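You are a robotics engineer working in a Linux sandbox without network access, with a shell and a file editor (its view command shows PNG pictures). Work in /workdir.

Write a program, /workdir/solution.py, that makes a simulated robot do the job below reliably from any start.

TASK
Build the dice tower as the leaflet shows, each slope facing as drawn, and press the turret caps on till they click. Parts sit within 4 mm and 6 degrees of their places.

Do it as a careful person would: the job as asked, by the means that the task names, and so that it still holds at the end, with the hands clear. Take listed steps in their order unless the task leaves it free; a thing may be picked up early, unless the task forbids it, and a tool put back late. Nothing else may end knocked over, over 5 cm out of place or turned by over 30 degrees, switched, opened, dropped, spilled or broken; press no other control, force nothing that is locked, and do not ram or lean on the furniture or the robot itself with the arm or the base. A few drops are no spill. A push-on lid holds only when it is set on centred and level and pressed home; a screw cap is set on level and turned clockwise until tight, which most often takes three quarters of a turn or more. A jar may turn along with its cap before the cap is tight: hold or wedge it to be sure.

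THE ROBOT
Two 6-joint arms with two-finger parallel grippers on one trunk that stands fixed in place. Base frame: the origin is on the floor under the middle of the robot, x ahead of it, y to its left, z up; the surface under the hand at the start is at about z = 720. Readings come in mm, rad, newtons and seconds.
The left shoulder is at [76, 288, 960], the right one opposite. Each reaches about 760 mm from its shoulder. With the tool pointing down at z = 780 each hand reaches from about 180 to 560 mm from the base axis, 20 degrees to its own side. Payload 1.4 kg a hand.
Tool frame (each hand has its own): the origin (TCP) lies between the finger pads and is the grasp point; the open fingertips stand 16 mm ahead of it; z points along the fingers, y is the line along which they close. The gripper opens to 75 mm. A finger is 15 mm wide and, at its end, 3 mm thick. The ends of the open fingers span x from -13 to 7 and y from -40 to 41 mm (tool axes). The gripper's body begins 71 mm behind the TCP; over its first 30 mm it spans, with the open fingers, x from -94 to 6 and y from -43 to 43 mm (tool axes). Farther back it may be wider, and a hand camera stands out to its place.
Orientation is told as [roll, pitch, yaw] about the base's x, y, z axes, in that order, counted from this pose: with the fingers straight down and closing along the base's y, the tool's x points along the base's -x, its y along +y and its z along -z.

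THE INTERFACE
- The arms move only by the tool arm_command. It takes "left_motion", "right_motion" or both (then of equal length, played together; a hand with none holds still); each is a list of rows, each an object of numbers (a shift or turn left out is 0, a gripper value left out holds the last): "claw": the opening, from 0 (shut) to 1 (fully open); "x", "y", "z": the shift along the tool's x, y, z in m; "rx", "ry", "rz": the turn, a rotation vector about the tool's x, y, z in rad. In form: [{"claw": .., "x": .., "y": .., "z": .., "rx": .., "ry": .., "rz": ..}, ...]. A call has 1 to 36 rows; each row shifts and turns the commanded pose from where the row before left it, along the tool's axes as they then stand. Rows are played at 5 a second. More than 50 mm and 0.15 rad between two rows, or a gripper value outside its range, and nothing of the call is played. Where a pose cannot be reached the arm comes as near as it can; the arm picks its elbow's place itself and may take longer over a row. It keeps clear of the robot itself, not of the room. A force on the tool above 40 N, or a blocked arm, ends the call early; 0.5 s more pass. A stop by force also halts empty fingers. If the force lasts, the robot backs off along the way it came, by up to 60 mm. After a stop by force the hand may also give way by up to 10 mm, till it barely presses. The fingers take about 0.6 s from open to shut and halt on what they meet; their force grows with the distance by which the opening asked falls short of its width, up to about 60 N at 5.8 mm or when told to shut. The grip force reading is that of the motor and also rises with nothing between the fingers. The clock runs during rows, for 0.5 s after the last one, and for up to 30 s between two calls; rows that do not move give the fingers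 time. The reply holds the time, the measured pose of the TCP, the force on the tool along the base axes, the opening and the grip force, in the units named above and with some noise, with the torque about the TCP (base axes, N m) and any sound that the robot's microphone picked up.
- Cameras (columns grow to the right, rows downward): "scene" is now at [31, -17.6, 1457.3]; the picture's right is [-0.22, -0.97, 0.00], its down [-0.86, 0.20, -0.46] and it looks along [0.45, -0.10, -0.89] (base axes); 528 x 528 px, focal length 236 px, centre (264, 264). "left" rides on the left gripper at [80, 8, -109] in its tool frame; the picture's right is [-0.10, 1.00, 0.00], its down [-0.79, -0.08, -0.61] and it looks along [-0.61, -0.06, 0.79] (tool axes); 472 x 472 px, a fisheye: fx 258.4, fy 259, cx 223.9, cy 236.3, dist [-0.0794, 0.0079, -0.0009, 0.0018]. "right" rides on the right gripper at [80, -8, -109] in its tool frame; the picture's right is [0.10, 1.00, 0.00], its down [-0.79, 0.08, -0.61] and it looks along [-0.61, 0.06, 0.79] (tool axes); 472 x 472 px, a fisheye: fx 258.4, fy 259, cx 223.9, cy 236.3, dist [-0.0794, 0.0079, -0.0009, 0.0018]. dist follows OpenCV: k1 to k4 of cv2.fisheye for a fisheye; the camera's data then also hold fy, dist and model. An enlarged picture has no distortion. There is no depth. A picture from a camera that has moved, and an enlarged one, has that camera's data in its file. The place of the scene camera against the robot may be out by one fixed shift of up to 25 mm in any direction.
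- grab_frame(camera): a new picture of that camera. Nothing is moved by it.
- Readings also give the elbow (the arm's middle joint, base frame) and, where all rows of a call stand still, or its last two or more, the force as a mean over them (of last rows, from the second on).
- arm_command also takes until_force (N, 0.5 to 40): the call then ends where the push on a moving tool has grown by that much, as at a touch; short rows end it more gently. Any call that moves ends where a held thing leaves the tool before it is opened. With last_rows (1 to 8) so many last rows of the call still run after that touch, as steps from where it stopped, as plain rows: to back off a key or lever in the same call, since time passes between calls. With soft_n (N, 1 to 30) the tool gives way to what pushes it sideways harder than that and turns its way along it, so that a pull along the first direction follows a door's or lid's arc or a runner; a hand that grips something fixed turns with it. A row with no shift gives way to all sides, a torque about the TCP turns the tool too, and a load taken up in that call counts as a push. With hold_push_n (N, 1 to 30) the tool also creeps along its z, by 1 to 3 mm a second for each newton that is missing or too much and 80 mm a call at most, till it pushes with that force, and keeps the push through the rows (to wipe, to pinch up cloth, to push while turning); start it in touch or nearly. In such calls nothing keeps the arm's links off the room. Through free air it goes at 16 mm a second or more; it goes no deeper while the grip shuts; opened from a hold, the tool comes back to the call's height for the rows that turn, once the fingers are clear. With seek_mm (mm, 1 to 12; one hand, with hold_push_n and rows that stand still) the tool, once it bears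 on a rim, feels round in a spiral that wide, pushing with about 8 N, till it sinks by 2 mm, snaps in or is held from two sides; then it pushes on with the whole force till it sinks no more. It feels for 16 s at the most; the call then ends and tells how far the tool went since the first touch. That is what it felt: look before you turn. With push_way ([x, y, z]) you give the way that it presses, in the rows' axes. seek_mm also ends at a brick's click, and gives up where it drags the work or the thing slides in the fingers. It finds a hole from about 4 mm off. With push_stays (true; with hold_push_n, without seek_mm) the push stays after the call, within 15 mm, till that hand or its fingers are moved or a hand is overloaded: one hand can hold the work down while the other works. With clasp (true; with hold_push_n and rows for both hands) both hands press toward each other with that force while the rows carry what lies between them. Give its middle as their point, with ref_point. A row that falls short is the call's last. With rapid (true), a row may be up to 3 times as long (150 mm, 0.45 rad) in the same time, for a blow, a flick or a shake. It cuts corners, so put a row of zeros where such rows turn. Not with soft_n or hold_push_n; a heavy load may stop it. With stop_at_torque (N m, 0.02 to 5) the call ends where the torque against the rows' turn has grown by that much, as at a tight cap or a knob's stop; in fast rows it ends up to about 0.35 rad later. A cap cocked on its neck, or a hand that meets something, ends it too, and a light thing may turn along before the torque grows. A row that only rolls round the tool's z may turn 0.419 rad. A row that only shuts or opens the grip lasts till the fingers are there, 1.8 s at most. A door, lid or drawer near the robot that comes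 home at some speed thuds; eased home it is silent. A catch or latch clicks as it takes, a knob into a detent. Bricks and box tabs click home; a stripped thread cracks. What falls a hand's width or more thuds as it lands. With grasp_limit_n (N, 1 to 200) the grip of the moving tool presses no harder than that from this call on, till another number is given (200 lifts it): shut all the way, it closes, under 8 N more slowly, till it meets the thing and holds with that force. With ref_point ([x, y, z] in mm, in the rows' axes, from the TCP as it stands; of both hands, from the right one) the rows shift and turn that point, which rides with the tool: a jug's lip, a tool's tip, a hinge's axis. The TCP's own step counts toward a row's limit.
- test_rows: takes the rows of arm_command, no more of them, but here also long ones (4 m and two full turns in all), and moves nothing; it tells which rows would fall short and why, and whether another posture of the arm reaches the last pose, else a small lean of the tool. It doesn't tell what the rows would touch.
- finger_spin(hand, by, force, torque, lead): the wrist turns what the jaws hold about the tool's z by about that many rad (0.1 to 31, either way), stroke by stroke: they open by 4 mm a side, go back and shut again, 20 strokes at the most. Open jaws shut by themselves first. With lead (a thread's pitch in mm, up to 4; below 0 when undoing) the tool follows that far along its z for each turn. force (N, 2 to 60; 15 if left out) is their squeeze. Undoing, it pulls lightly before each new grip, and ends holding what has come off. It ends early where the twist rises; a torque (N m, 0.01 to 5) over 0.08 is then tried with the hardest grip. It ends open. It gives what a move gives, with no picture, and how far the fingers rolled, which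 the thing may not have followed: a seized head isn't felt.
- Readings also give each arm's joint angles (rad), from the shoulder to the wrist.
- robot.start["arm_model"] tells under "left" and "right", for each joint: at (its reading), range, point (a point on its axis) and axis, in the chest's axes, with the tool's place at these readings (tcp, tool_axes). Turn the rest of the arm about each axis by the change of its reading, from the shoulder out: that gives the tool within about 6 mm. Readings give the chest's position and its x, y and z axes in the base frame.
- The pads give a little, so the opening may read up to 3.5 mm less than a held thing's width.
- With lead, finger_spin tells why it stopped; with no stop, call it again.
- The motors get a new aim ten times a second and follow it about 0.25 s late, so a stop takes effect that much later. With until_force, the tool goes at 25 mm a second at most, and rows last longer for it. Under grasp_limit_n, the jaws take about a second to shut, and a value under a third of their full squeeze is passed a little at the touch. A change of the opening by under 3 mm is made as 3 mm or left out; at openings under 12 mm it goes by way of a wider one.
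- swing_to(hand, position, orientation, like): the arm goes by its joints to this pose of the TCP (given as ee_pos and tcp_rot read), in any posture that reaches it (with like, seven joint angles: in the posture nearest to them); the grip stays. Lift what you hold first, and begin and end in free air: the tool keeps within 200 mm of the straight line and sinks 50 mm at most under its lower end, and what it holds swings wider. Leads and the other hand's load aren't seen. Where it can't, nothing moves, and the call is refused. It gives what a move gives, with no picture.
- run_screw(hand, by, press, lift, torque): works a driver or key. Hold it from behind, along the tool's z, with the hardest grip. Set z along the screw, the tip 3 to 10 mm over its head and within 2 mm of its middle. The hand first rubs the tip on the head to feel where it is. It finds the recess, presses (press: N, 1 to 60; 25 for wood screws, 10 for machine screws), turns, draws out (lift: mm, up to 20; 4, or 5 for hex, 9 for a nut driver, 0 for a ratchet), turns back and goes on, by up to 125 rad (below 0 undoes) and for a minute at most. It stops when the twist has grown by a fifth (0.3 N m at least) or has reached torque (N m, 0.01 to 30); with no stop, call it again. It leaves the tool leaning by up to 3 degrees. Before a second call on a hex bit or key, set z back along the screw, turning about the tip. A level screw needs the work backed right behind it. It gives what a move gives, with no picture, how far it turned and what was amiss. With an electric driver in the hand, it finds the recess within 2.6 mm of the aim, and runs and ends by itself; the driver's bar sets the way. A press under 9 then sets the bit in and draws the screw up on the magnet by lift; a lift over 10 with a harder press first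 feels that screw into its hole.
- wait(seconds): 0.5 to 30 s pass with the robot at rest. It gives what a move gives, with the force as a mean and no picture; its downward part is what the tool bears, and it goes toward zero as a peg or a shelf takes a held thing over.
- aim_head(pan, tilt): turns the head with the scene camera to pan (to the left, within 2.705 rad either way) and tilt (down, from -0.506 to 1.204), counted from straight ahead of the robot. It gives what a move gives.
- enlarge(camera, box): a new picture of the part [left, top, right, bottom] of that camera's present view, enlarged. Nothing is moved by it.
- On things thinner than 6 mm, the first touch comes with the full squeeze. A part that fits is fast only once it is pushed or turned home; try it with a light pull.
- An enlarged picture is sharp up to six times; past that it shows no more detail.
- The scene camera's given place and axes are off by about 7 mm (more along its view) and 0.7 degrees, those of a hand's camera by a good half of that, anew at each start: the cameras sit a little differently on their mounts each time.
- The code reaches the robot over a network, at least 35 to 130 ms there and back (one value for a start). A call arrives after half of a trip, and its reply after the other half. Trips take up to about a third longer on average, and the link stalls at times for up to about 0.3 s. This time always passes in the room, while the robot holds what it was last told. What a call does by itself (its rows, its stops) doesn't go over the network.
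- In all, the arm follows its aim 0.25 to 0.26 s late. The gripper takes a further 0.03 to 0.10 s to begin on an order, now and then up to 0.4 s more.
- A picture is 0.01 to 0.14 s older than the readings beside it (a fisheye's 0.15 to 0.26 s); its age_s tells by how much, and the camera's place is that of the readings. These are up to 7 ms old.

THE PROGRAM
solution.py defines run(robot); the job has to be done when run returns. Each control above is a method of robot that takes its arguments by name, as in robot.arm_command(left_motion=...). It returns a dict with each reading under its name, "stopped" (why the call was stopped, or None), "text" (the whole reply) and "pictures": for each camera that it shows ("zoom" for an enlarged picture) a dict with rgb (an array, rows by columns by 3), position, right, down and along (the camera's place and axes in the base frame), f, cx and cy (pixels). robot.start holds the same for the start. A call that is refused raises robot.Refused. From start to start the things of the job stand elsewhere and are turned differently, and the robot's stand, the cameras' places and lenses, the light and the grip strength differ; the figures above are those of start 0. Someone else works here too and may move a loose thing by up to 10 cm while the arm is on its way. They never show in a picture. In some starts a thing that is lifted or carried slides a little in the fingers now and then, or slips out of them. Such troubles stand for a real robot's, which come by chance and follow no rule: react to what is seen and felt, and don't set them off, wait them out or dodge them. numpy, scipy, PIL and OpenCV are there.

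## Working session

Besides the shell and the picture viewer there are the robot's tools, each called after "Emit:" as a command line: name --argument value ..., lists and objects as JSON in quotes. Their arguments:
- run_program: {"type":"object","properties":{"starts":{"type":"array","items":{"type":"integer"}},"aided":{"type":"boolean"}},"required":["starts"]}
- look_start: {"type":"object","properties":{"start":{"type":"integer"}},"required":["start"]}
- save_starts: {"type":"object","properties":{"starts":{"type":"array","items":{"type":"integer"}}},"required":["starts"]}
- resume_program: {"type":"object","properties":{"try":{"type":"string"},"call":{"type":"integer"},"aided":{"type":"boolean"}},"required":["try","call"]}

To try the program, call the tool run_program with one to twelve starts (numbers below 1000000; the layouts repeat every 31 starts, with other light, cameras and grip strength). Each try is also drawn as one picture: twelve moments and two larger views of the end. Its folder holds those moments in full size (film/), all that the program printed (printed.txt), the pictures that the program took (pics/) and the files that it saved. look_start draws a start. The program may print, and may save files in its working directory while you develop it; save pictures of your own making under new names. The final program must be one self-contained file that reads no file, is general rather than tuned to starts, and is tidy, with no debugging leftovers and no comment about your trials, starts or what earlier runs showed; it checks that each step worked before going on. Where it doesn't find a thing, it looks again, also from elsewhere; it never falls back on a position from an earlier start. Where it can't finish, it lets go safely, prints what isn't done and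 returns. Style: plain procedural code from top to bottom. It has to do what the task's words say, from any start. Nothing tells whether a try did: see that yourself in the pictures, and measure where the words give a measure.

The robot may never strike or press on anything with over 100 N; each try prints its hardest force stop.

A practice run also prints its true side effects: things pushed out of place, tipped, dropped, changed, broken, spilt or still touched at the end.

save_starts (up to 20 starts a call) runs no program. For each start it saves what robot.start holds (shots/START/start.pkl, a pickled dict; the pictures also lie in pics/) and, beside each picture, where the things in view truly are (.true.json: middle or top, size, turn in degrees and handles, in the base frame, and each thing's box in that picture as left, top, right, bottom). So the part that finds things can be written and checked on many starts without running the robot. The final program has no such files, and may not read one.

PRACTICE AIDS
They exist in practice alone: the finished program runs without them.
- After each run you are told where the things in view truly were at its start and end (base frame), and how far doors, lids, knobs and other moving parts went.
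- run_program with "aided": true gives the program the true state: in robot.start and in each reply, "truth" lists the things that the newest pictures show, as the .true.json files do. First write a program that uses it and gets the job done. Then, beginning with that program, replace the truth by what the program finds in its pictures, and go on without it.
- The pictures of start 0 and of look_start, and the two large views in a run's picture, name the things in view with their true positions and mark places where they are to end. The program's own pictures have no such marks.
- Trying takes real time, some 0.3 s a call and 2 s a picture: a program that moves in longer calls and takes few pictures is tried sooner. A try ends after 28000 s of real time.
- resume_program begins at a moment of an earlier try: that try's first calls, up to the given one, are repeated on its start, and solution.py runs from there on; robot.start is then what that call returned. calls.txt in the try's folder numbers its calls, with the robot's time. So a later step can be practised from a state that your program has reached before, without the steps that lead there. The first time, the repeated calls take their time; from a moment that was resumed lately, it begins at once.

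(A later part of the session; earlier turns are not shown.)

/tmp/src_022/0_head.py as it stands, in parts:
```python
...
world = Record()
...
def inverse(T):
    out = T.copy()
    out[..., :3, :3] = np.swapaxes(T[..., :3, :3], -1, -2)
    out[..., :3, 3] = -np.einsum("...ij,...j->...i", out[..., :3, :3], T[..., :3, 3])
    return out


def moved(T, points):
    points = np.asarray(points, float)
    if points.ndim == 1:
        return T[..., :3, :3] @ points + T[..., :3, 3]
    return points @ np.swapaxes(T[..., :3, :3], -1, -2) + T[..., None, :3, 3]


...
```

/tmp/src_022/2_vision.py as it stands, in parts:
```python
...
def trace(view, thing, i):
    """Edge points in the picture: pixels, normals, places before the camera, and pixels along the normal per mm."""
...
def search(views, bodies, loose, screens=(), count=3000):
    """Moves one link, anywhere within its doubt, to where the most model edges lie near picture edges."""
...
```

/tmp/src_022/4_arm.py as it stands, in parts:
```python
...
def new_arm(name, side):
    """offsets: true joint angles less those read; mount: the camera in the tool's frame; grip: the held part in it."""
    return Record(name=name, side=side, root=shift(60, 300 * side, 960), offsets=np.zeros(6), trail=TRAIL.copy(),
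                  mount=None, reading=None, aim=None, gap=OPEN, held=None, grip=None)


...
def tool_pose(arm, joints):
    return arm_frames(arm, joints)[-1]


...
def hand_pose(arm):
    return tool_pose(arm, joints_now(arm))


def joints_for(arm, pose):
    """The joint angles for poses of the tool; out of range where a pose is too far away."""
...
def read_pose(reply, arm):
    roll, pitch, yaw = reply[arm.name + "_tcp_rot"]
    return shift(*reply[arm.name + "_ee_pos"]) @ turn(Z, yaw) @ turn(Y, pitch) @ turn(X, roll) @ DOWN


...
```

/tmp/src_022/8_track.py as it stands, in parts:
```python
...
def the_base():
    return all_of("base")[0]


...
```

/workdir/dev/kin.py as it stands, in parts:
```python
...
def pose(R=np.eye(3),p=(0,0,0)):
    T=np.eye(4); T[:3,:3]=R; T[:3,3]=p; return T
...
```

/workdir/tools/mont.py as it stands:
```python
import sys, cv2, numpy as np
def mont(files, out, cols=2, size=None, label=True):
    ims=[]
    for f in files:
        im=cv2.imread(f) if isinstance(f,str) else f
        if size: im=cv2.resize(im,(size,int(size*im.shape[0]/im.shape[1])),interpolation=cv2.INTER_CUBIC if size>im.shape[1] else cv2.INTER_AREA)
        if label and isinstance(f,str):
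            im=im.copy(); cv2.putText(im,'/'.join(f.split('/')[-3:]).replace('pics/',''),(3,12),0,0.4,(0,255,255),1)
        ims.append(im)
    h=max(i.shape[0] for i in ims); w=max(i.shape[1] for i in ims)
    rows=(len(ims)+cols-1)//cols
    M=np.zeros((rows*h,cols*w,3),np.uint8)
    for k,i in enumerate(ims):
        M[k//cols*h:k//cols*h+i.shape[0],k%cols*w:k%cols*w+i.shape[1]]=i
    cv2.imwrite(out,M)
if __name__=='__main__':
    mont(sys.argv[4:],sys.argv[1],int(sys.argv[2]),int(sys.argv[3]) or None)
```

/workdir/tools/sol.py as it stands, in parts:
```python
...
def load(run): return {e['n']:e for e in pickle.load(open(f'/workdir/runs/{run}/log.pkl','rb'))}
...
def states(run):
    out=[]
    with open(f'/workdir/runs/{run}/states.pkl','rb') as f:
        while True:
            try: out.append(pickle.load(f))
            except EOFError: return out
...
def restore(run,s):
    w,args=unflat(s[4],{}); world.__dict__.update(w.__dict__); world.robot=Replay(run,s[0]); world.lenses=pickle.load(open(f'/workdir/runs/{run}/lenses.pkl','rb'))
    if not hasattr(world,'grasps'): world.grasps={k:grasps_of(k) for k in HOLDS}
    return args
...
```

```bash
cd /workdir; n=$(grep -n "do_step 16" runs/022_start47/trace.txt | head -1 | awk '{print $2}' ); grep -n "do_step 16" runs/022_start47/trace.txt | head -2; tail -42 runs/022_start47/trace.txt | grep -v "= route" | sed 's/  */ /g; s/ cpu [0-9.]*//' | cut -c1-230
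```

```text
1050 2063.9 take right fence@[378 -382 728 90 0] grasp[0 0 24 6] T[378 -384 760 20] 
1051 2065.3 = set_fingers 26.0 -> 25.6
1054 2076.8 = look_at_part True q 0.92 [-3.9 -1.0 -1.3][0.7 0.4 -0.0] tilt 0.8
1055 2078.5 = line_up 1.54 in 1
1057 2081.1 = look_at_part True q 0.94 [0.2 -0.2 0.2][-0.3 0.5 0.1] tilt 1.0
1058 2082.9 = line_up 1.01 in 1
1059 2084.5 = set_fingers 0.0 -> 5.1
1061 2087.1 = find_in_fingers True q 0.86 grip [-7.7 0.4 30.3 176.7 -0.4 30.7]
1061 2087.1 build_in right place[571 -210 725 77] T[571 -213 757 20] 
1063 2091.0 = find_in_fingers True q 0.87 grip [-7.0 0.0 29.6 -177.8 0.2 -28.4]
1063 2091.0 post_watch right step16 
1064 2100.0 hover_at right step16 22 0.50 
1067 2100.0 = look_at_work 79/710 100/148 87/278 85/20 99/87 0/0 0/0 0/0 0/0 81/707 89/27 97/191 0/0 100/86 100/86 100/85 100/87 95/416 d [-0.7 -1.4 -2.4][-2.3 1.1 0.1] in base [173.3 0.7 63.3 -0.5 0.5 90.1]
1070 2106.8 = line_up 1.03 in 2
1073 2106.8 = look_at_work 83/759 100/171 86/269 85/20 100/85 0/0 100/6 0/0 0/0 80/701 74/27 87/191 0/0 100/86 99/85 99/79 100/87 77/409 d [0.5 1.0 0.1][-0.2 -0.4 -0.1] in base [175.3 1.6 38.5 -2.1 -0.7 89.8]
1075 2111.6 = line_up 0.56 in 2
1078 2111.6 = look_at_work 77/747 100/197 92/241 80/20 99/67 0/0 100/6 0/0 0/0 80/701 30/27 97/192 0/0 100/86 100/85 95/63 100/87 80/403 d [-0.0 0.3 -0.7][-0.3 0.2 -0.1] in base [174.5 -0.8 34.1 -2.9 -0.1 89.7]
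1080 2116.5 = line_up 0.51 in 2
1083 2116.5 = look_at_work 81/740 100/200 93/241 80/20 99/67 0/0 100/6 0/0 0/0 80/701 70/27 96/190 0/0 100/86 100/85 93/73 100/87 76/405 d [-0.1 -0.2 0.3][-0.0 0.0 0.0] in base [176.3 0.3 36.0 -2.6 -0.4 90.0]
1085 2124.2 = jiggle 2.0 1.2 h 23.2 -> 22.7 top 23.7 off [1.2 -0.4]
1086 2128.2 = jiggle 2.0 1.8 h 22.7 -> 22.2 top 22.8 off [2.6 -2.2]
1087 2132.2 = jiggle 2.0 2.4 h 22.2 -> 22.1 top 22.2 off [3.3 -3.3]
1088 2136.1 = jiggle 2.0 3.0 h 22.1 -> 22.0 top 22.3 off [4.0 -9.6]
1089 2140.1 = jiggle 2.0 3.6 h 22.0 -> 15.7 top 15.9 off [3.7 -15.3]
1089 2140.1 = enter True h 15.7
1089 2140.1 lower_to right step16 0 
1092 2148.3 = jiggle 3 1.9 h 5.3 -> 1.4 top 2.4 off [4.2 -14.4]
1092 2148.3 = lower_to True h 1.4
1093 2149.8 = push_on [0.0 0.0 -6.0] z 759.1 F[-0.4 0.5 4.7] h 0.7
1093 2149.8 let_go right 65 
1095 2153.0 = set_fingers 14.6 -> 15.0
1096 2155.3 check_seat right fence@[589 -210 726 76 1] step16 
1099 2155.3 = look_at_work 78/592 99/157 93/190 80/20 100/32 0/0 100/6 0/0 0/0 80/701 93/27 98/185 0/0 100/86 100/86 100/85 100/87 50/486 d [-1.4 0.3 -0.9][-2.4 -1.9 -3.4] in base [187.1 3.7 6.6 -5.0 -2.6 85.8]
1099 2155.3 = note_if_seated False 44/318
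1104 2169.8 = look_at_work 80/753 100/175 92/222 78/18 98/52 0/0 100/6 0/0 0/0 80/706 96/27 98/186 0/0 100/86 100/86 99/85 100/87 49/508 d [0.6 0.8 -3.6][2.0 0.3 0.2] in base [187.2 4.8 2.7 -2.7 -2.7 86.4]
1104 2169.8 = note_if_seated True 47/394
```

View /workdir/runs/022_start47/film.png

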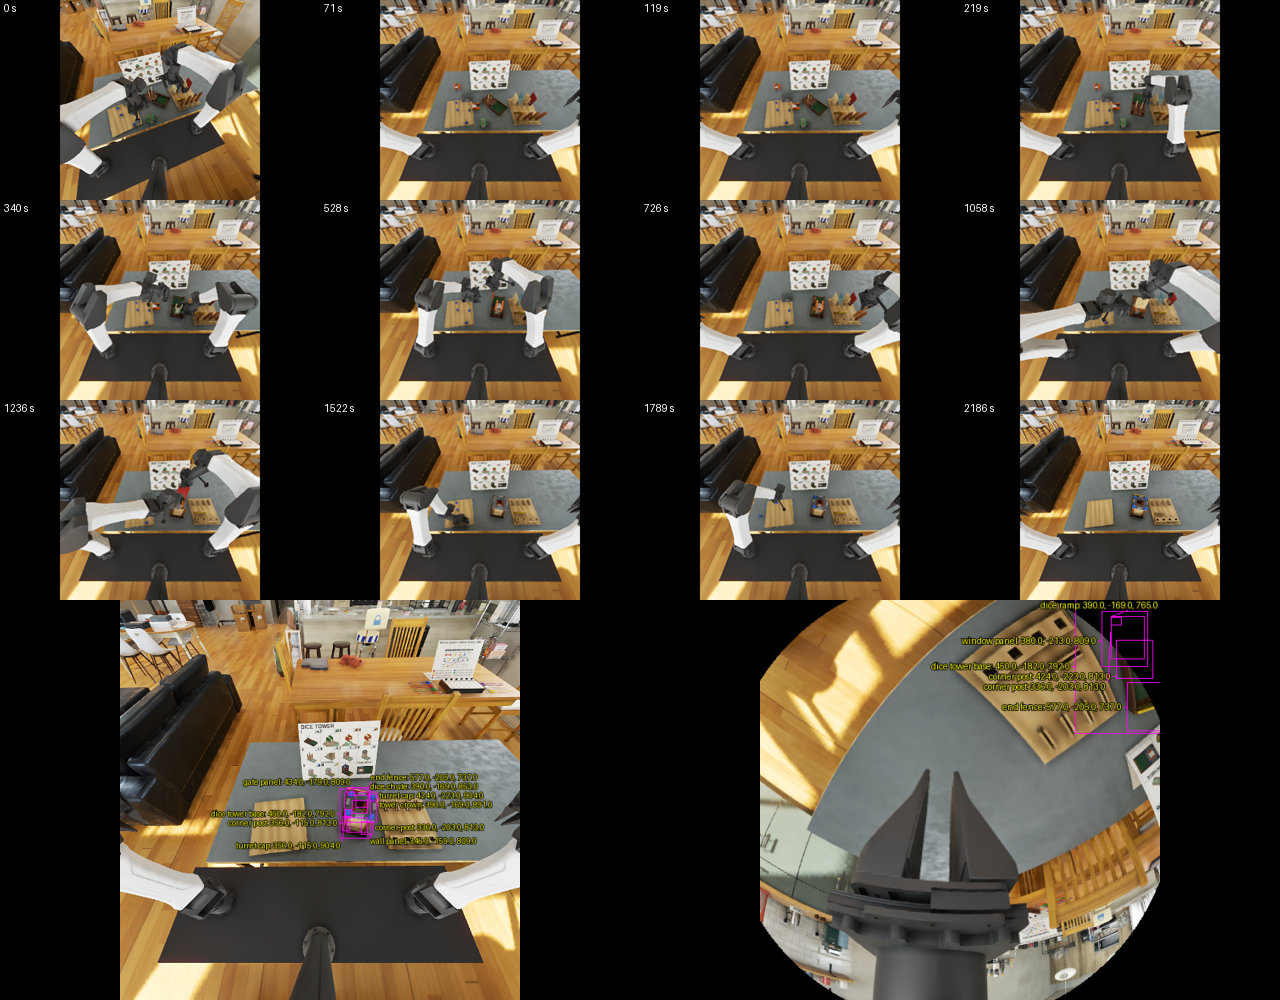

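```bash
cd /workdir && cat > tools/seats.py <<'E'
import glob,re,sys,collections
import numpy as np
Q=collections.defaultdict(list); J=collections.defaultdict(list)
for f in sorted(sum((glob.glob(f'/workdir/runs/{r}_start*/trace.txt') for r in sys.argv[1:]),[])):
    kind=None; js=[]; name=f.split('/')[-2]
    for l in open(f):
        m=re.search(r'check_seat \w+ (\w+)@',l)
        if m: kind=m[1]
        m=re.search(r'= note_if_seated (\w+) (\d+)/(\d+)',l)
        if m and kind: Q[kind].append((int(m[2]),m[1],name,l.split()[0]))
        m=re.search(r'hover_at \w+ step(\d+) (\d+)',l)
        if m: key=(int(m[1]),int(m[2])); js=[]
        m=re.search(r'jiggle .* off \[(.*)\]',l)
        if m: js.append(np.hypot(*map(float,m[1].split())))
        m=re.search(r'= enter (\w+)',l)
        if m:
            k='slope' if key[0]<3 else 'post' if key[0]<7 else 'panel%d'%key[1] if key[0]<11 else 'crown' if key[0]==11 else 'cap' if key[0]<16 else 'fence'
            J[k].append((m[1],[round(float(x),1) for x in js],name,l.split()[0]))
for k,v in Q.items():
    q=np.array([x[0] for x in v]); print(k,len(v),'median',np.median(q),'low:',' '.join('%d%s(%s:%s)'%(a,b[0],c[1:3]+'/'+c[9:],d) for a,b,c,d in sorted(v)[:6]))
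for k,v in J.items():
    print(k,len(v),'jiggles needed',np.bincount([len(x[1]) for x in v if x[0]=='True']),'failed',sum(x[0]=='False' for x in v))
    for x in v:
        if len(x[1])>=3 or x[1] and max(x[1])>3.5: print('    ',x[0][0],x[1],x[2][1:3]+'/'+x[2][9:],x[3])
E
python3 tools/seats.py 021 022 | cut -c1-200
```

```text
ramp 24 median 89.5 low: 84T(22/44:165) 85T(21/10:156) 86T(22/32:156) 87T(21/2:171) 87T(22/2:129) 88T(21/12:264)
chute 46 median 90.0 low: 76T(22/2:205) 80T(21/18:264) 81T(22/32:195) 83T(22/37:159) 83T(22/44:228) 85T(21/2:281)
post 92 median 91.0 low: 81T(22/2:1751) 81T(22/44:443) 82T(21/0:367) 82T(22/45:427) 83T(22/12:589) 84T(21/2:472)
wall 48 median 90.0 low: 23F(21/2:928) 28F(22/17:547) 42F(21/2:924) 53F(22/17:543) 60T(22/10:552) 68T(21/17:538)
window 20 median 87.5 low: 68T(21/17:655) 76T(22/44:675) 81T(22/10:680) 83T(21/0:625) 84T(22/2:1977) 85T(21/12:756)
gate 24 median 90.0 low: 21F(22/2:2102) 25F(21/11:658) 27F(22/2:2098) 39F(21/11:654) 67T(21/11:733) 76T(22/17:833)
crown 20 median 84.0 low: 80T(21/0:714) 81T(21/11:769) 81T(21/18:808) 82T(21/4:765) 82T(22/10:815) 82T(22/17:878)
cap 76 median 90.0 low: 21T(22/2:2487) 34T(22/37:859) 39T(22/37:993) 69T(22/47:916) 76T(22/50:1131) 77T(22/17:1135)
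fence 17 median 88.0 low: 44F(22/47:1099) 47T(22/47:1104) 76T(22/44:1157) 85T(21/15:1323) 86T(21/11:1467) 86T(22/2:2536)
slope 73 jiggles needed [63 10] failed 0
post 107 jiggles needed [87  6  1] failed 13
     F [1.3, 1.6, 0.7, 0.9, 1.8] 22/12 507
     F [7.8, 8.0, 8.1, 8.3, 25.5] 22/2 499
     F [17.6, 17.6, 17.5, 17.2, 15.7] 22/2 602
     F [14.6, 14.6, 14.3, 14.3, 14.5] 22/2 705
     F [6.7, 6.7, 6.8, 7.2, 8.5] 22/2 825
     F [9.8, 10.0, 9.9, 10.0, 17.2] 22/2 928
     F [13.6, 13.7, 13.8, 14.0, 13.8] 22/2 1031
     F [11.2, 11.0, 11.5, 11.5, 11.7] 22/2 1134
     F [13.1, 13.2, 12.8, 13.0, 12.3] 22/2 1254
     F [12.2, 12.2, 12.2, 12.1, 12.5] 22/2 1357
     F [11.8, 11.7, 11.7, 11.5, 11.7] 22/2 1460
     F [11.7, 11.7, 11.8, 11.7, 11.5] 22/2 1563
     F [1.7, 2.0, 2.1, 2.3, 2.2] 22/2 1681
panel156 99 jiggles needed [95  4] failed 0
     T [5.7] 21/17 690
     T [4.4] 21/8 423
panel135 99 jiggles needed [93  2  1  2] failed 1
     T [4.7, 4.1] 21/11 634
     T [6.0] 21/12 631
     F [7.2, 9.4, 8.6, 8.2, 12.1] 21/2 781
     T [3.0, 8.9, 22.6] 21/2 867
     T [3.6, 11.8, 15.7] 21/2 909
     T [7.8] 22/2 1850
crown 20 jiggles needed [18  2] failed 0
cap 76 jiggles needed [73  3] failed 0
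     T [4.6] 21/17 844
     T [3.8] 21/17 1025
fence 20 jiggles needed [3 8 2 2 1 1] failed 3
     T [1.2, 1.2, 1.3] 21/11 1459
     F [2.4, 2.7, 3.1, 1.9, 3.1] 21/5 1202
     F [6.4, 6.3, 5.9, 5.6, 5.6] 21/5 1299
     T [2.3, 2.2, 2.3, 1.6] 21/5 1350
     T [1.6, 1.4, 1.1] 22/40 1027
     F [0.8, 1.3, 0.9, 1.2, 1.8] 22/44 1133
     T [1.3, 3.4, 4.7, 10.4, 15.7] 22/47 1089
```

```bash
cd /workdir; tools/show 022_start2 385 520 210 | cut -c1-210 | awk 'NR<=60'
```

```text
 386 743.4 = look_at_work 87/1090 83/860 89/779 91/737 84/494 92/442 86/533 d [0.4 -0.1 0.0][-0.1 -0.3 0.2] in base [47.4 -44.2 26.7 0.2 -0.3 -1.5]
 390 751.5 = line_up 0.35 in 4
 391 753.5 = enter True h 11.7
 391 753.5 lower_to right step5 0 
 393 759.4 = jiggle 3 1.9 h 11.2 -> 11.2 top 11.2 off [-1.4 -1.2]
 395 765.3 = jiggle 5 2.4 h 11.2 -> 10.9 top 11.0 off [-1.4 -1.2]
 397 771.1 = jiggle 7 2.9 h 11.2 -> 10.5 top 10.6 off [-1.6 -1.3]
 399 776.8 = jiggle 9 3.4 h 11.3 -> 10.6 top 10.6 off [-1.5 -1.6]
 399 776.8 = lower_to False h 10.6
 400 779.0 hover_at right step5 15 0.35 
 403 779.0 = look_at_work 87/1096 84/877 91/816 93/773 86/501 93/454 79/739 d [1.3 -0.4 3.1][-0.1 -0.1 -0.1] in base [43.7 -46.1 40.4 0.2 -0.0 -0.2]
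 416 801.5 = line_up 5.60 in 12
 419 801.5 = look_at_work 87/1107 84/890 91/786 93/793 90/489 90/439 82/710 d [-0.3 -0.1 -2.1][-0.1 -0.1 0.1] in base [48.4 -43.8 36.0 0.1 -0.4 -0.5]
 431 822.1 = line_up 4.52 in 12
 434 822.1 = look_at_work 86/1100 83/889 91/790 92/763 87/471 91/434 92/531 d [0.2 -0.0 1.8][-0.0 -0.3 0.3] in base [49.3 -43.5 37.8 -0.3 -0.0 -1.8]
 446 843.0 = line_up 4.89 in 12
 449 843.0 = look_at_work 85/1105 85/909 90/800 92/761 89/468 90/431 92/529 d [-0.2 -0.0 0.6][0.0 0.1 -0.3] in base [50.0 -43.0 38.4 -0.5 0.4 -0.1]
 462 865.2 = line_up 4.22 in 12
 465 865.2 = look_at_work 86/1115 83/917 92/842 93/768 89/465 92/430 95/455 d [-0.0 0.1 -0.6][0.0 0.0 0.4] in base [49.7 -42.6 37.7 -0.2 -0.0 -3.2]
 477 885.6 = line_up 3.67 in 12
 480 885.6 = look_at_work 86/1105 84/910 92/809 90/711 89/450 89/426 97/456 d [-0.1 0.0 0.3][-0.0 -0.0 0.1] in base [50.3 -40.8 38.1 -0.4 0.8 -4.3]
 493 908.2 = line_up 3.18 in 12
 495 914.1 = jiggle 2.0 1.2 h 29.3 -> 29.8 top 29.9 off [6.1 4.8]
 496 918.1 = jiggle 2.0 1.8 h 29.8 -> 29.8 top 29.9 off [6.1 5.1]
 497 922.0 = jiggle 2.0 2.4 h 29.8 -> 29.8 top 29.9 off [6.4 4.9]
 498 926.0 = jiggle 2.0 3.0 h 29.8 -> 29.8 top 29.9 off [6.9 4.6]
 499 930.4 = jiggle 2.0 3.6 h 29.8 -> 30.2 top 30.6 off [10.2 23.4]
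 499 930.4 = enter False h 30.2
 500 931.9 hover_at right step5 15 0.35 
 503 931.9 = look_at_work 86/1189 83/929 92/831 91/677 87/444 91/362 80/317 d [0.4 0.5 1.3][0.2 -0.2 -0.1] in base [54.0 -18.3 39.7 3.0 0.2 -3.8]
 516 954.4 = line_up 16.10 in 12
 519 954.4 = look_at_work 89/1218 83/901 91/807 89/799 92/498 89/438 81/694 d [0.6 0.1 0.0][0.2 0.1 -0.4] in base [54.4 -22.6 40.0 5.1 -1.8 0.7]
```

```bash
cd /workdir && tools/show 022_start2 345 386 230 | cut -c1-230; grep "plan_hop" runs/022_start2/trace.txt | awk '$1>370 && $1<1800' | cut -c1-200; tools/show 022_start2 1655 1755 170 | grep -v "line_up\|look_at_work"
```

```text
 345 692.7 = line_up 0.41 in 9
 348 692.7 = look_at_work 88/1087 84/858 90/806 90/752 86/490 92/442 91/575 d [-0.4 -0.3 0.7][-0.0 0.3 -1.7] in base [45.4 -43.8 26.3 0.3 0.2 -1.0]
 356 706.8 = line_up 0.58 in 8
 359 706.8 = look_at_work 87/1083 82/862 90/782 90/754 86/490 92/445 88/527 d [0.3 -0.1 -0.6][-0.1 -0.4 -0.1] in base [47.0 -44.6 25.7 0.1 -0.4 -2.2]
 368 722.6 = line_up 0.37 in 9
 371 722.6 = look_at_work 87/1085 83/858 89/783 92/750 85/493 92/447 87/551 d [-0.4 0.0 0.1][0.1 0.5 0.0] in base [45.8 -43.9 26.5 0.3 0.2 -1.2]
 383 743.4 = line_up 1.09 in 12
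 386 743.4 = look_at_work 87/1090 83/860 89/779 91/737 84/494 92/442 86/533 d [0.4 -0.1 0.0][-0.1 -0.3 0.2] in base [47.4 -44.2 26.7 0.2 -0.3 -1.5]
 719 1268.9  = plan_hop right grasp[0 0 129 17] T[265 -567 993 7] place[421 -165 727 -13] T[420 -165 864 10] q[-0.91 0.31 1.40 1.32 0.01 -0.01][0.34 0.51 1.64 0.85 0.09 0.56] cpu 0.1
1148 1939.9  = plan_hop right grasp[0 0 128 17] T[266 -559 984 4] place[421 -165 727 -13] T[420 -165 862 10] q[-0.90 0.32 1.42 1.32 -0.01 0.00][0.34 0.50 1.66 0.83 0.09 0.56] cpu 0.0
1577 2606.6  = plan_hop right grasp[1 0 129 17] T[268 -563 987 6] place[422 -165 727 -13] T[421 -164 863 10] q[-0.89 0.32 1.41 1.31 0.01 -0.00][0.34 0.51 1.64 0.85 0.09 0.56] cpu 0.0
1751 2863.4  = plan_hop right grasp[0 0 120 18] T[358 -567 854 40] place[335 -142 728 -13] T[333 -147 854 40] q[-0.58 0.33 2.04 0.30 0.54 0.80][0.31 0.05 2.37 0.31 -0.59 -0.92] cpu 0.9
1797 2948.1  = plan_hop right grasp[0 0 118 4] T[524 -396 853 30] place[398 -64 744 -13] T[394 -64 869 30] q[-0.23 0.57 1.64 0.43 -0.15 -0.26][0.70 0.40 1.81 0.59 0.40 0.86] cpu 0.1
1677 2759.1 = jiggle 2.0 1.2 h 17.2 -> 16.8 top 17.0 off [1.3 1.1]
1678 2763.0 = jiggle 2.0 1.8 h 16.8 -> 16.9 top 17.0 off [1.7 1.0]
1679 2767.0 = jiggle 2.0 2.4 h 16.9 -> 16.8 top 16.9 off [1.8 1.1]
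1680 2770.9 = jiggle 2.0 3.0 h 16.8 -> 16.8 top 17.0 off [2.2 0.5]
1681 2775.3 = jiggle 2.0 3.6 h 16.8 -> 16.8 top 16.9 off [1.9 1.2]
1681 2775.3 = enter False h 16.8
1682 2777.1 hover_at right step5 15 0.35 
1743 2854.5 = enter True h 8.3
1743 2854.5 lower_to right step5 0 
1744 2856.2 = lower_to True h 1.6
1745 2857.8 = push_on [0.0 0.0 -6.0] z 875.4 F[1.6 -0.4 4.8] h 1.2
1745 2857.8 let_go right 80 
1747 2860.9 = set_fingers 26.7 -> 27.2
1748 2863.4 check_seat right post@[420 -163 730 -12 0] step5 
1751 2863.4 = note_if_seated True 81/1235
1751 2863.4 do_step 6
1751 2863.4 = plan_hop right grasp[0 0 120 18] T[358 -567 854 40] place[335 -142 728 -13] T[333 -147 854 40] q[-0.58 0.33 2.04 0.30 0.54 0.80][0.31 0.05 2.37 0.31 -0.59 -
1753 2875.2 take right post@[359 -572 728 4 0] grasp[0 0 120 18] T[358 -567 854 40] 
1754 2876.8 = set_fingers 38.0 -> 38.2
```

```bash
cd /workdir && ls runs/022_start2/pics | awk -F_ '{print $1}' | sort -n | tail -1; cat tools/rp.py
```

```text
2612
"""rp.py run:n ... : replays the look whose result line in trace.txt has call number n"""
from sol import *
ims=[]
for item in sys.argv[1:]:
    run,n=item.split(':'); s=[s for s in states(run) if s[0]<int(n) and s[2].startswith('look')][-1]; args=restore(run,s); LAST.all=[]
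    try: r=globals()[s[2]](*args)
    except Trouble as e: r=e
    print(item,s[2],r,[[(round(b.agree,2),int(b.count)) for b in f[1]] for f in LAST.all]); ims+=overlays(max(LAST.all,key=lambda f:f[1][-1].agree))
mont(ims,'/workdir/v/a.png',3 if len(ims)!=4 else 2,640)
```

```bash
cd /workdir && tools/show 022_start2 300 345 230 | cut -c1-230; cat > /tmp/r2.py <<'E'
import sys; sys.path.insert(0,'/workdir/tools')
from sol import *
R=pickle.load(open('/workdir/runs/022_start2/readings.pkl','rb'))
arm=new_arm('right',-1)
for n,name,r,aims in R:
    if name!='truth' and (386<n<418):
        q=joints_for(arm,read_pose(r,arm)); print(n,np.round(r['right_ee_pos'],1),r['right_contact_force'],r['right_wrist_torque'],((aims[1]-q)*1000).round(),r['right_finger_gap'])
E
python3 /tmp/r2.py; python3 tools/rp.py 022_start2:419
```

```text
 300 612.4 = line_up 0.56 in 9
 303 612.4 = look_at_work 88/836 99/467 85/636 90/429 90/403 93/920 d [0.1 -0.1 0.0][-0.0 -0.0 -0.1] in base [-43.8 47.0 26.5 0.2 -1.5 88.8]
 304 616.0 = enter True h 10.8
 304 616.0 lower_to right step4 0 
 305 617.7 = lower_to True h 1.7
 306 619.3 = push_on [0.0 0.0 -6.0] z 857.8 F[0.4 0.1 4.9] h 1.3
 306 619.3 let_go right 80 
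 308 622.2 = set_fingers 26.7 -> 27.2
 309 624.8 check_seat right post@[351 -54 731 77 1] step4 
 312 624.8 = look_at_work 86/1034 96/756 91/832 88/424 88/336 91/1420 d [0.5 0.3 -0.5][-0.1 -0.1 -0.5] in base [-44.6 44.5 8.3 -0.2 0.1 89.5]
 312 624.8 = note_if_seated True 91/1420
 312 624.8 do_step 5
 312 624.8 = plan_hop right grasp[0 0 130 18] T[354 -517 866 10] place[419 -161 728 -13] T[418 -163 866 9] q[-0.61 0.43 1.74 0.83 -0.11 -0.67][0.34 0.50 1.64 0.85 0.08 0.56]
 314 635.8 take right post@[355 -517 728 4 0] grasp[0 0 130 18] T[354 -517 866 10] 
 315 637.4 = set_fingers 38.0 -> 38.2
 317 644.7 = look_at_part True q 0.85 [-2.2 -3.1 3.6][-0.7 0.1 0.0] tilt 0.7
 318 646.5 = line_up 0.74 in 1
 320 649.7 = look_at_part True q 0.92 [-0.0 -0.7 -1.4][0.0 -0.0 -0.2] tilt 0.7
 321 651.6 = line_up 0.55 in 1
 322 653.2 = set_fingers 0.0 -> 17.2
 324 656.4 = find_in_fingers True q 0.90 grip [21.7 -0.1 136.3 -0.7 -170.5 0.2]
 324 656.4 build_in right place[419 -161 728 -13] T[418 -163 866 9] 
 326 660.9 = find_in_fingers True q 0.90 grip [21.7 -0.2 136.3 -0.7 -170.5 0.1]
 326 660.9 post_watch right step5 
 328 670.8 hover_at right step5 15 0.35 
 331 670.8 = look_at_work 86/1294 86/1104 95/970 93/779 83/464 89/348 96/758 d [-0.1 -0.1 0.4][-0.1 -0.0 0.3] in base [63.5 -65.2 92.2 0.6 0.4 1.0]
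 333 676.9 = line_up 1.06 in 1
 336 676.9 = look_at_work 85/1081 83/883 90/814 91/731 90/488 92/438 95/377 d [-0.3 0.2 0.9][0.1 0.4 0.5] in base [46.5 -44.5 28.4 0.2 -0.4 -4.0]
 345 692.7 = line_up 0.41 in 9
387 [ 423.1 -165.6  883.5] [-0.5, 0.2, -0.9] [0.02, 0.03, -0.01] [ 4. -2. -4. -3.  1.  4.] 17.2
388 [ 422.9 -164.7  883.5] [0.5, -0.4, -0.8] [-0.03, 0.01, -0.05] [ 1. -3. -1. -5.  2.  4.] 17.2
389 [ 422.6 -164.4  883.5] [0.0, -0.7, 0.8] [0.01, 0.01, -0.03] [ 0. -3. -1. -6.  1.  4.] 17.2
390 [ 422.7 -164.7  883.5] [-0.6, -0.7, -0.8] [-0.04, -0.02, 0.02] [ 2. -4. -0. -7.  2.  3.] 17.2
391 [ 421.5 -165.5  876.7] [-1.1, 0.8, -0.2] [0.01, -0.01, -0.02] [ 4.  4. -2. -5.  4.  3.] 17.2
392 [ 420.4 -165.3  876.2] [0.2, 0.7, 8.3] [-0.08, 0.17, 0.01] [  4.  19.  25. -53.   6.   7.] 17.2
393 [ 420.4 -166.   876.2] [-0.1, 0.2, 4.9] [-0.02, -0.03, -0.02] [ 3. 32. 10. -9.  4.  4.] 17.2
394 [ 419.7 -164.4  876.2] [2.0, 0.7, 8.6] [-0.06, 0.19, 0.0] [  0.  20.  23. -52.   5.   8.] 17.2
395 [ 420.5 -165.7  875.9] [0.2, -0.1, 7.9] [0.03, -0.04, -0.04] [  6.  38.  20. -12.   4.   1.] 17.2
396 [ 420.3 -164.6  876.2] [0.0, 0.7, 8.9] [0.0, 0.16, 0.02] [  1.  17.  28. -56.   4.   3.] 17.2
397 [ 420.3 -165.5  875.5] [-2.7, -1.6, 8.7] [-0.04, 0.05, -0.04] [  3.  49.  21. -10.   4.  -3.] 17.2
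398 [ 420.  -164.8  876.3] [0.8, -0.2, 7.2] [-0.11, 0.19, 0.0] [  2.  21.  23. -51.   6.   6.] 17.2
399 [ 420.1 -166.3  875.6] [1.6, 0.0, 12.9] [-0.09, 0.07, -0.02] [ 5. 59. 26. -8.  7.  1.] 17.2
400 [ 419.1 -166.2  894.1] [-1.3, -0.4, -1.7] [-0.02, 0.01, -0.02] [ 2.  3. -9. -2.  4.  1.] 17.2
404 [ 421.7 -165.2  891.3] [1.6, 1.4, 6.7] [-0.07, 0.08, -0.02] [  3.  11.  15. -31.   1.   3.] 17.2
405 [ 421.8 -165.2  891.1] [-1.2, 0.6, 6.4] [-0.06, 0.0, 0.02] [  2.  30.  -2. -19.   1.   7.] 17.2
406 [ 422.  -165.4  891.1] [-1.2, 0.0, 6.8] [-0.07, -0.03, 0.02] [  2.  30.   2. -23.   0.   8.] 17.2
407 [ 422.7 -165.3  891. ] [-1.2, -0.8, 7.0] [-0.07, 0.03, 0.02] [  3.  27.   9. -31.   2.  10.] 17.2
408 [ 423. -165.  891.] [-3.1, 0.7, 5.6] [-0.05, 0.04, 0.01] [  2.  32.   2. -26.   1.  13.] 17.2
409 [ 423.  -164.8  890.9] [-1.7, -0.9, 6.0] [-0.04, 0.05, 0.03] [  2.  33.   0. -26.   1.  11.] 17.2
410 [ 423.  -164.6  890.8] [-1.0, 0.1, 8.1] [-0.09, 0.03, 0.01] [  2.  33.   0. -26.   1.  11.] 17.2
411 [ 422.9 -164.5  890.9] [-1.6, -0.8, 7.2] [-0.06, 0.05, -0.01] [  1.  34.  -1. -25.   1.   9.] 17.2
412 [ 423.1 -164.8  890.9] [-0.5, 0.4, 7.7] [-0.12, -0.01, 0.03] [  3.  32.   2. -27.   2.   7.] 17.2
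413 [ 423.1 -164.7  890.8] [-0.7, -0.5, 6.1] [-0.09, 0.05, -0.02] [  2.  33.   0. -25.   2.  13.] 17.2
414 [ 423.3 -165.1  890.7] [-1.8, -0.1, 6.8] [-0.07, 0.02, 0.03] [  3.  33.   0. -25.   1.  10.] 17.2
415 [ 423.8 -164.9  891. ] [-0.5, 1.1, 8.2] [-0.14, 0.05, 0.04] [  1.  24.  14. -37.  -1.  13.] 17.2
416 [ 423.8 -164.5  890.9] [-2.4, 0.0, 7.8] [-0.11, 0.05, 0.02] [  1.  33.   0. -26.  -1.   8.] 17.2
022_start2:419 look_at_work ([<sol.Record object at 0x7f59aa7ed650>, <sol.Record object at 0x7f59aa7ed860>, <sol.Record object at 0x7f59aa7eda70>], np.float64(0.823943661971831)) [[(np.float64(0.87), 1107), (np.float64(0.84), 890), (np.float64(0.91), 786), (np.float64(0.93), 793), (np.float64(0.9), 489), (np.float64(0.9), 439), (np.float64(0.82), 710)]]
```

View /workdir/v/a.png

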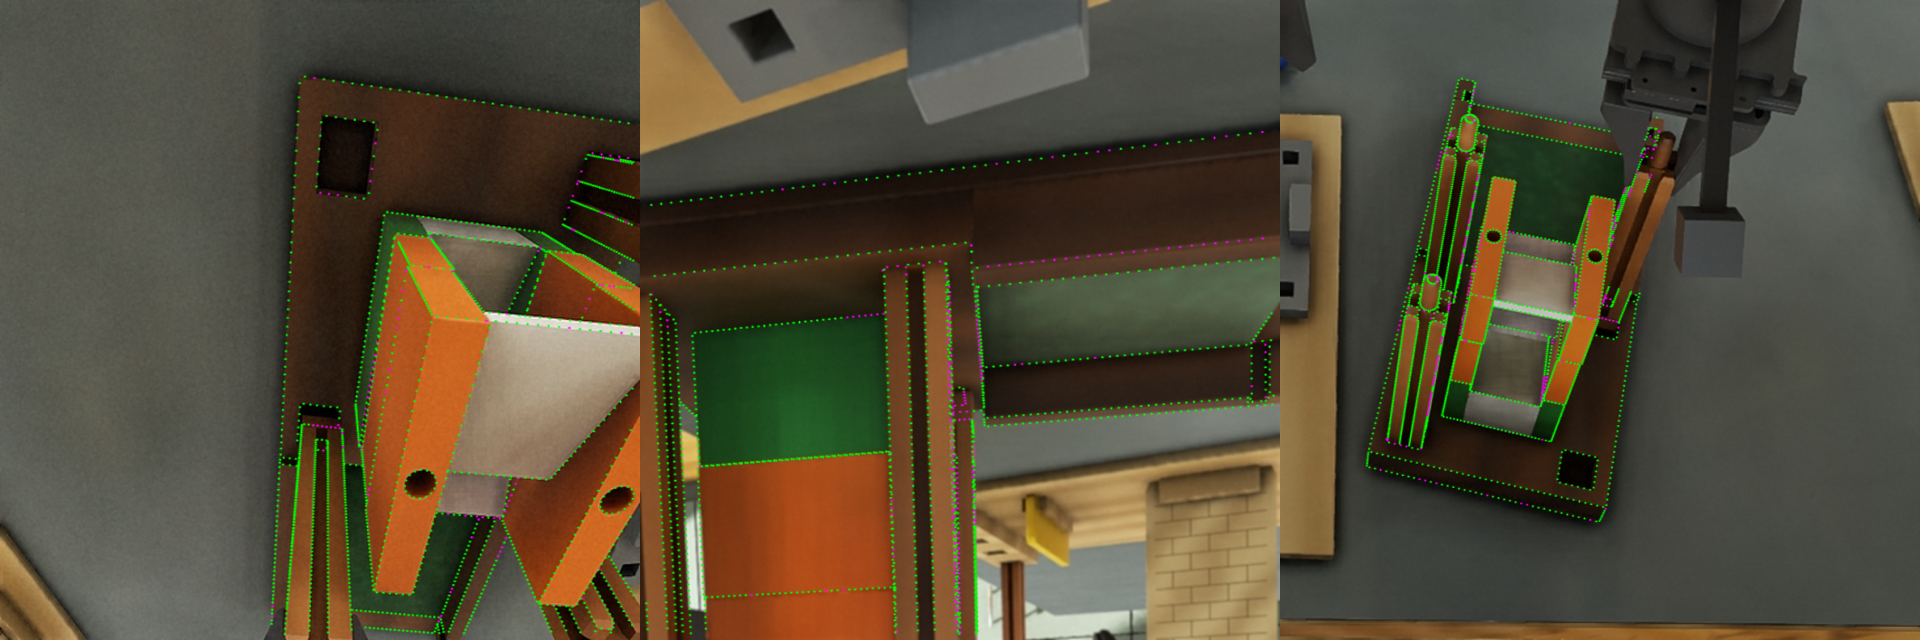

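```bash
cd /workdir && cat > /tmp/r3.py <<'E'
import sys; sys.path.insert(0,'/workdir/tools')
from sol import *
run='022_start2'
for s in states(run):
    if s[2] in('look_at_work','find_in_fingers','check_seat') and (280<s[0]<420 or 700<s[0]<760 or 1570<s[0]<1760):
        restore(run,s); arm=world.arms[1]
        print(s[0],s[2],'base',the_base().pose[:3,3],'hand',hand_pose(arm)[:3,3],'read z %.1f'%tool_pose(arm,arm.reading)[2,3],'pad on part',moved(inverse(arm.grip),(0,0,8)))
E
python3 /tmp/r3.py; python3 tools/rp.py 022_start2:336 022_start2:1751
```

```text
288 look_at_work base [ 385.27 -106.81  720.55] hand [351.36 -56.37 875.05] read z 874.7 pad on part [ -0.05   0.18 118.99]
300 look_at_work base [ 385.37 -107.14  720.78] hand [351.46 -56.85 874.94] read z 874.6 pad on part [  0.     0.3  119.11]
309 check_seat base [ 385.27 -107.14  720.5 ] hand [349.99 -58.53 939.4 ] read z 939.1 pad on part [  0.02   0.34 119.09]
309 look_at_work base [ 385.27 -107.14  720.5 ] hand [349.99 -58.53 939.4 ] read z 939.1 pad on part [  0.02   0.34 119.09]
323 find_in_fingers base [ 384.72 -106.79  720.96] hand [ 350.95 -518.71  952.86] read z 952.5 pad on part [ -0.   0. 130.]
325 find_in_fingers base [ 384.72 -106.79  720.96] hand [ 432.58 -189.88  950.19] read z 949.9 pad on part [  0.24   0.27 130.08]
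328 look_at_work base [ 384.72 -106.79  720.96] hand [ 432.58 -189.98  950.29] read z 950.0 pad on part [  0.24   0.29 130.14]
333 look_at_work base [ 385.11 -111.22  720.45] hand [ 418.82 -163.96  885.51] read z 885.2 pad on part [  0.37   0.14 129.78]
345 look_at_work base [ 385.24 -110.8   720.39] hand [ 419.2  -163.91  882.71] read z 882.4 pad on part [ -0.15   0.12 128.9 ]
356 look_at_work base [ 385.84 -111.29  720.34] hand [ 419.66 -164.49  882.61] read z 882.3 pad on part [ -0.49   0.38 128.22]
368 look_at_work base [ 385.72 -111.02  720.34] hand [ 419.3  -163.91  883.6 ] read z 883.3 pad on part [  0.04   0.41 128.85]
383 look_at_work base [ 386.04 -111.12  720.44] hand [ 419.88 -163.8   884.01] read z 883.7 pad on part [ -0.58   0.37 128.76]
400 look_at_work base [ 385.72 -111.    720.59] hand [ 415.84 -165.26  894.4 ] read z 894.1 pad on part [ -0.21   0.36 128.76]
416 look_at_work base [ 385.88 -111.36  720.38] hand [ 420.52 -163.5   891.21] read z 890.9 pad on part [ -1.25   0.29 125.69]
706 find_in_fingers base [ 386.2  -112.79  718.81] hand [ 426.7  -162.93  891.34] read z 891.1 pad on part [ -0.59   0.25 124.64]
720 find_in_fingers base [ 387.17 -111.27  718.69] hand [ 437.29 -193.11  941.8 ] read z 941.4 pad on part [  0.5    0.39 129.06]
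723 look_at_work base [ 387.17 -111.27  718.69] hand [ 436.09 -193.63  941.6 ] read z 941.2 pad on part [  0.73   0.4  129.51]
739 look_at_work base [ 385.18 -111.62  720.44] hand [ 418.32 -167.96  890.92] read z 890.5 pad on part [ -0.54   0.57 128.19]
755 look_at_work base [ 384.68 -108.73  719.96] hand [ 420.14 -164.72  890.74] read z 890.3 pad on part [ -0.23   0.3  125.33]
1578 find_in_fingers base [ 387.83 -110.75  718.68] hand [ 440.5  -192.28  939.02] read z 938.6 pad on part [  0.6    0.38 128.96]
1581 look_at_work base [ 387.83 -110.75  718.68] hand [ 440.4  -192.28  939.11] read z 938.7 pad on part [  0.02   0.36 130.49]
1597 look_at_work base [ 386.41 -111.55  720.84] hand [ 425.82 -166.44  897.05] read z 896.6 pad on part [ -0.33   0.43 133.25]
1613 look_at_work base [ 385.12 -108.06  719.57] hand [ 425.41 -166.04  897.19] read z 896.8 pad on part [ -0.89   0.34 137.75]
1629 look_at_work base [ 384.69 -107.74  719.72] hand [ 423.21 -166.02  897.25] read z 896.9 pad on part [ -1.03   0.25 137.91]
1645 look_at_work base [ 385.02 -107.93  720.07] hand [ 421.8  -163.53  897.33] read z 897.0 pad on part [ -0.38   0.18 139.4 ]
1660 look_at_work base [ 384.68 -107.9   720.17] hand [ 423.38 -162.    897.26] read z 896.9 pad on part [ -0.57   0.19 138.04]
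1682 look_at_work base [ 384.6  -107.77  720.04] hand [ 415.46 -161.29  895.47] read z 895.1 pad on part [ -0.58   0.18 137.88]
1697 look_at_work base [ 387.83 -109.12  720.39] hand [ 422.19 -160.16  892.45] read z 892.1 pad on part [ -0.46   0.31 138.09]
1712 look_at_work base [ 386.12 -109.62  720.44] hand [ 421.36 -161.22  893.64] read z 893.3 pad on part [ -0.4    0.34 137.65]
1722 look_at_work base [ 386.24 -109.63  720.52] hand [ 420.33 -160.63  893.73] read z 893.4 pad on part [ -0.21   0.29 138.49]
1731 look_at_work base [ 385.85 -109.15  720.28] hand [ 419.86 -160.21  892.32] read z 892.0 pad on part [ -0.3    0.3  137.96]
1739 look_at_work base [ 386.28 -109.41  720.02] hand [ 419.87 -160.41  892.43] read z 892.1 pad on part [ -0.81   0.35 138.08]
1748 check_seat base [ 386.01 -108.95  720.33] hand [ 413.74 -164.31  956.  ] read z 955.7 pad on part [ -0.45   0.31 137.9 ]
1748 look_at_work base [ 386.01 -108.95  720.33] hand [ 413.74 -164.31  956.  ] read z 955.7 pad on part [ -0.45   0.31 137.9 ]
022_start2:336 look_at_work ([<sol.Record object at 0x7f4ab5af9650>, <sol.Record object at 0x7f4ab5af9860>, <sol.Record object at 0x7f4ab5af9a70>], np.float64(0.9522546419098143)) [[(np.float64(0.85), 1081), (np.float64(0.83), 883), (np.float64(0.9), 814), (np.float64(0.91), 731), (np.float64(0.9), 488), (np.float64(0.92), 438), (np.float64(0.95), 377)]]
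022_start2:1751 look_at_work ([<sol.Record object at 0x7f4ab5eb6d00>, <sol.Record object at 0x7f4ab5eb7490>, <sol.Record object at 0x7f4ab5eb7cd0>], np.float64(0.8043654001616815)) [[(np.float64(0.89), 1094), (np.float64(0.91), 1189), (np.float64(0.92), 860), (np.float64(0.93), 922), (np.float64(0.93), 452), (np.float64(0.92), 456), (np.float64(0.8), 1237)]]
```

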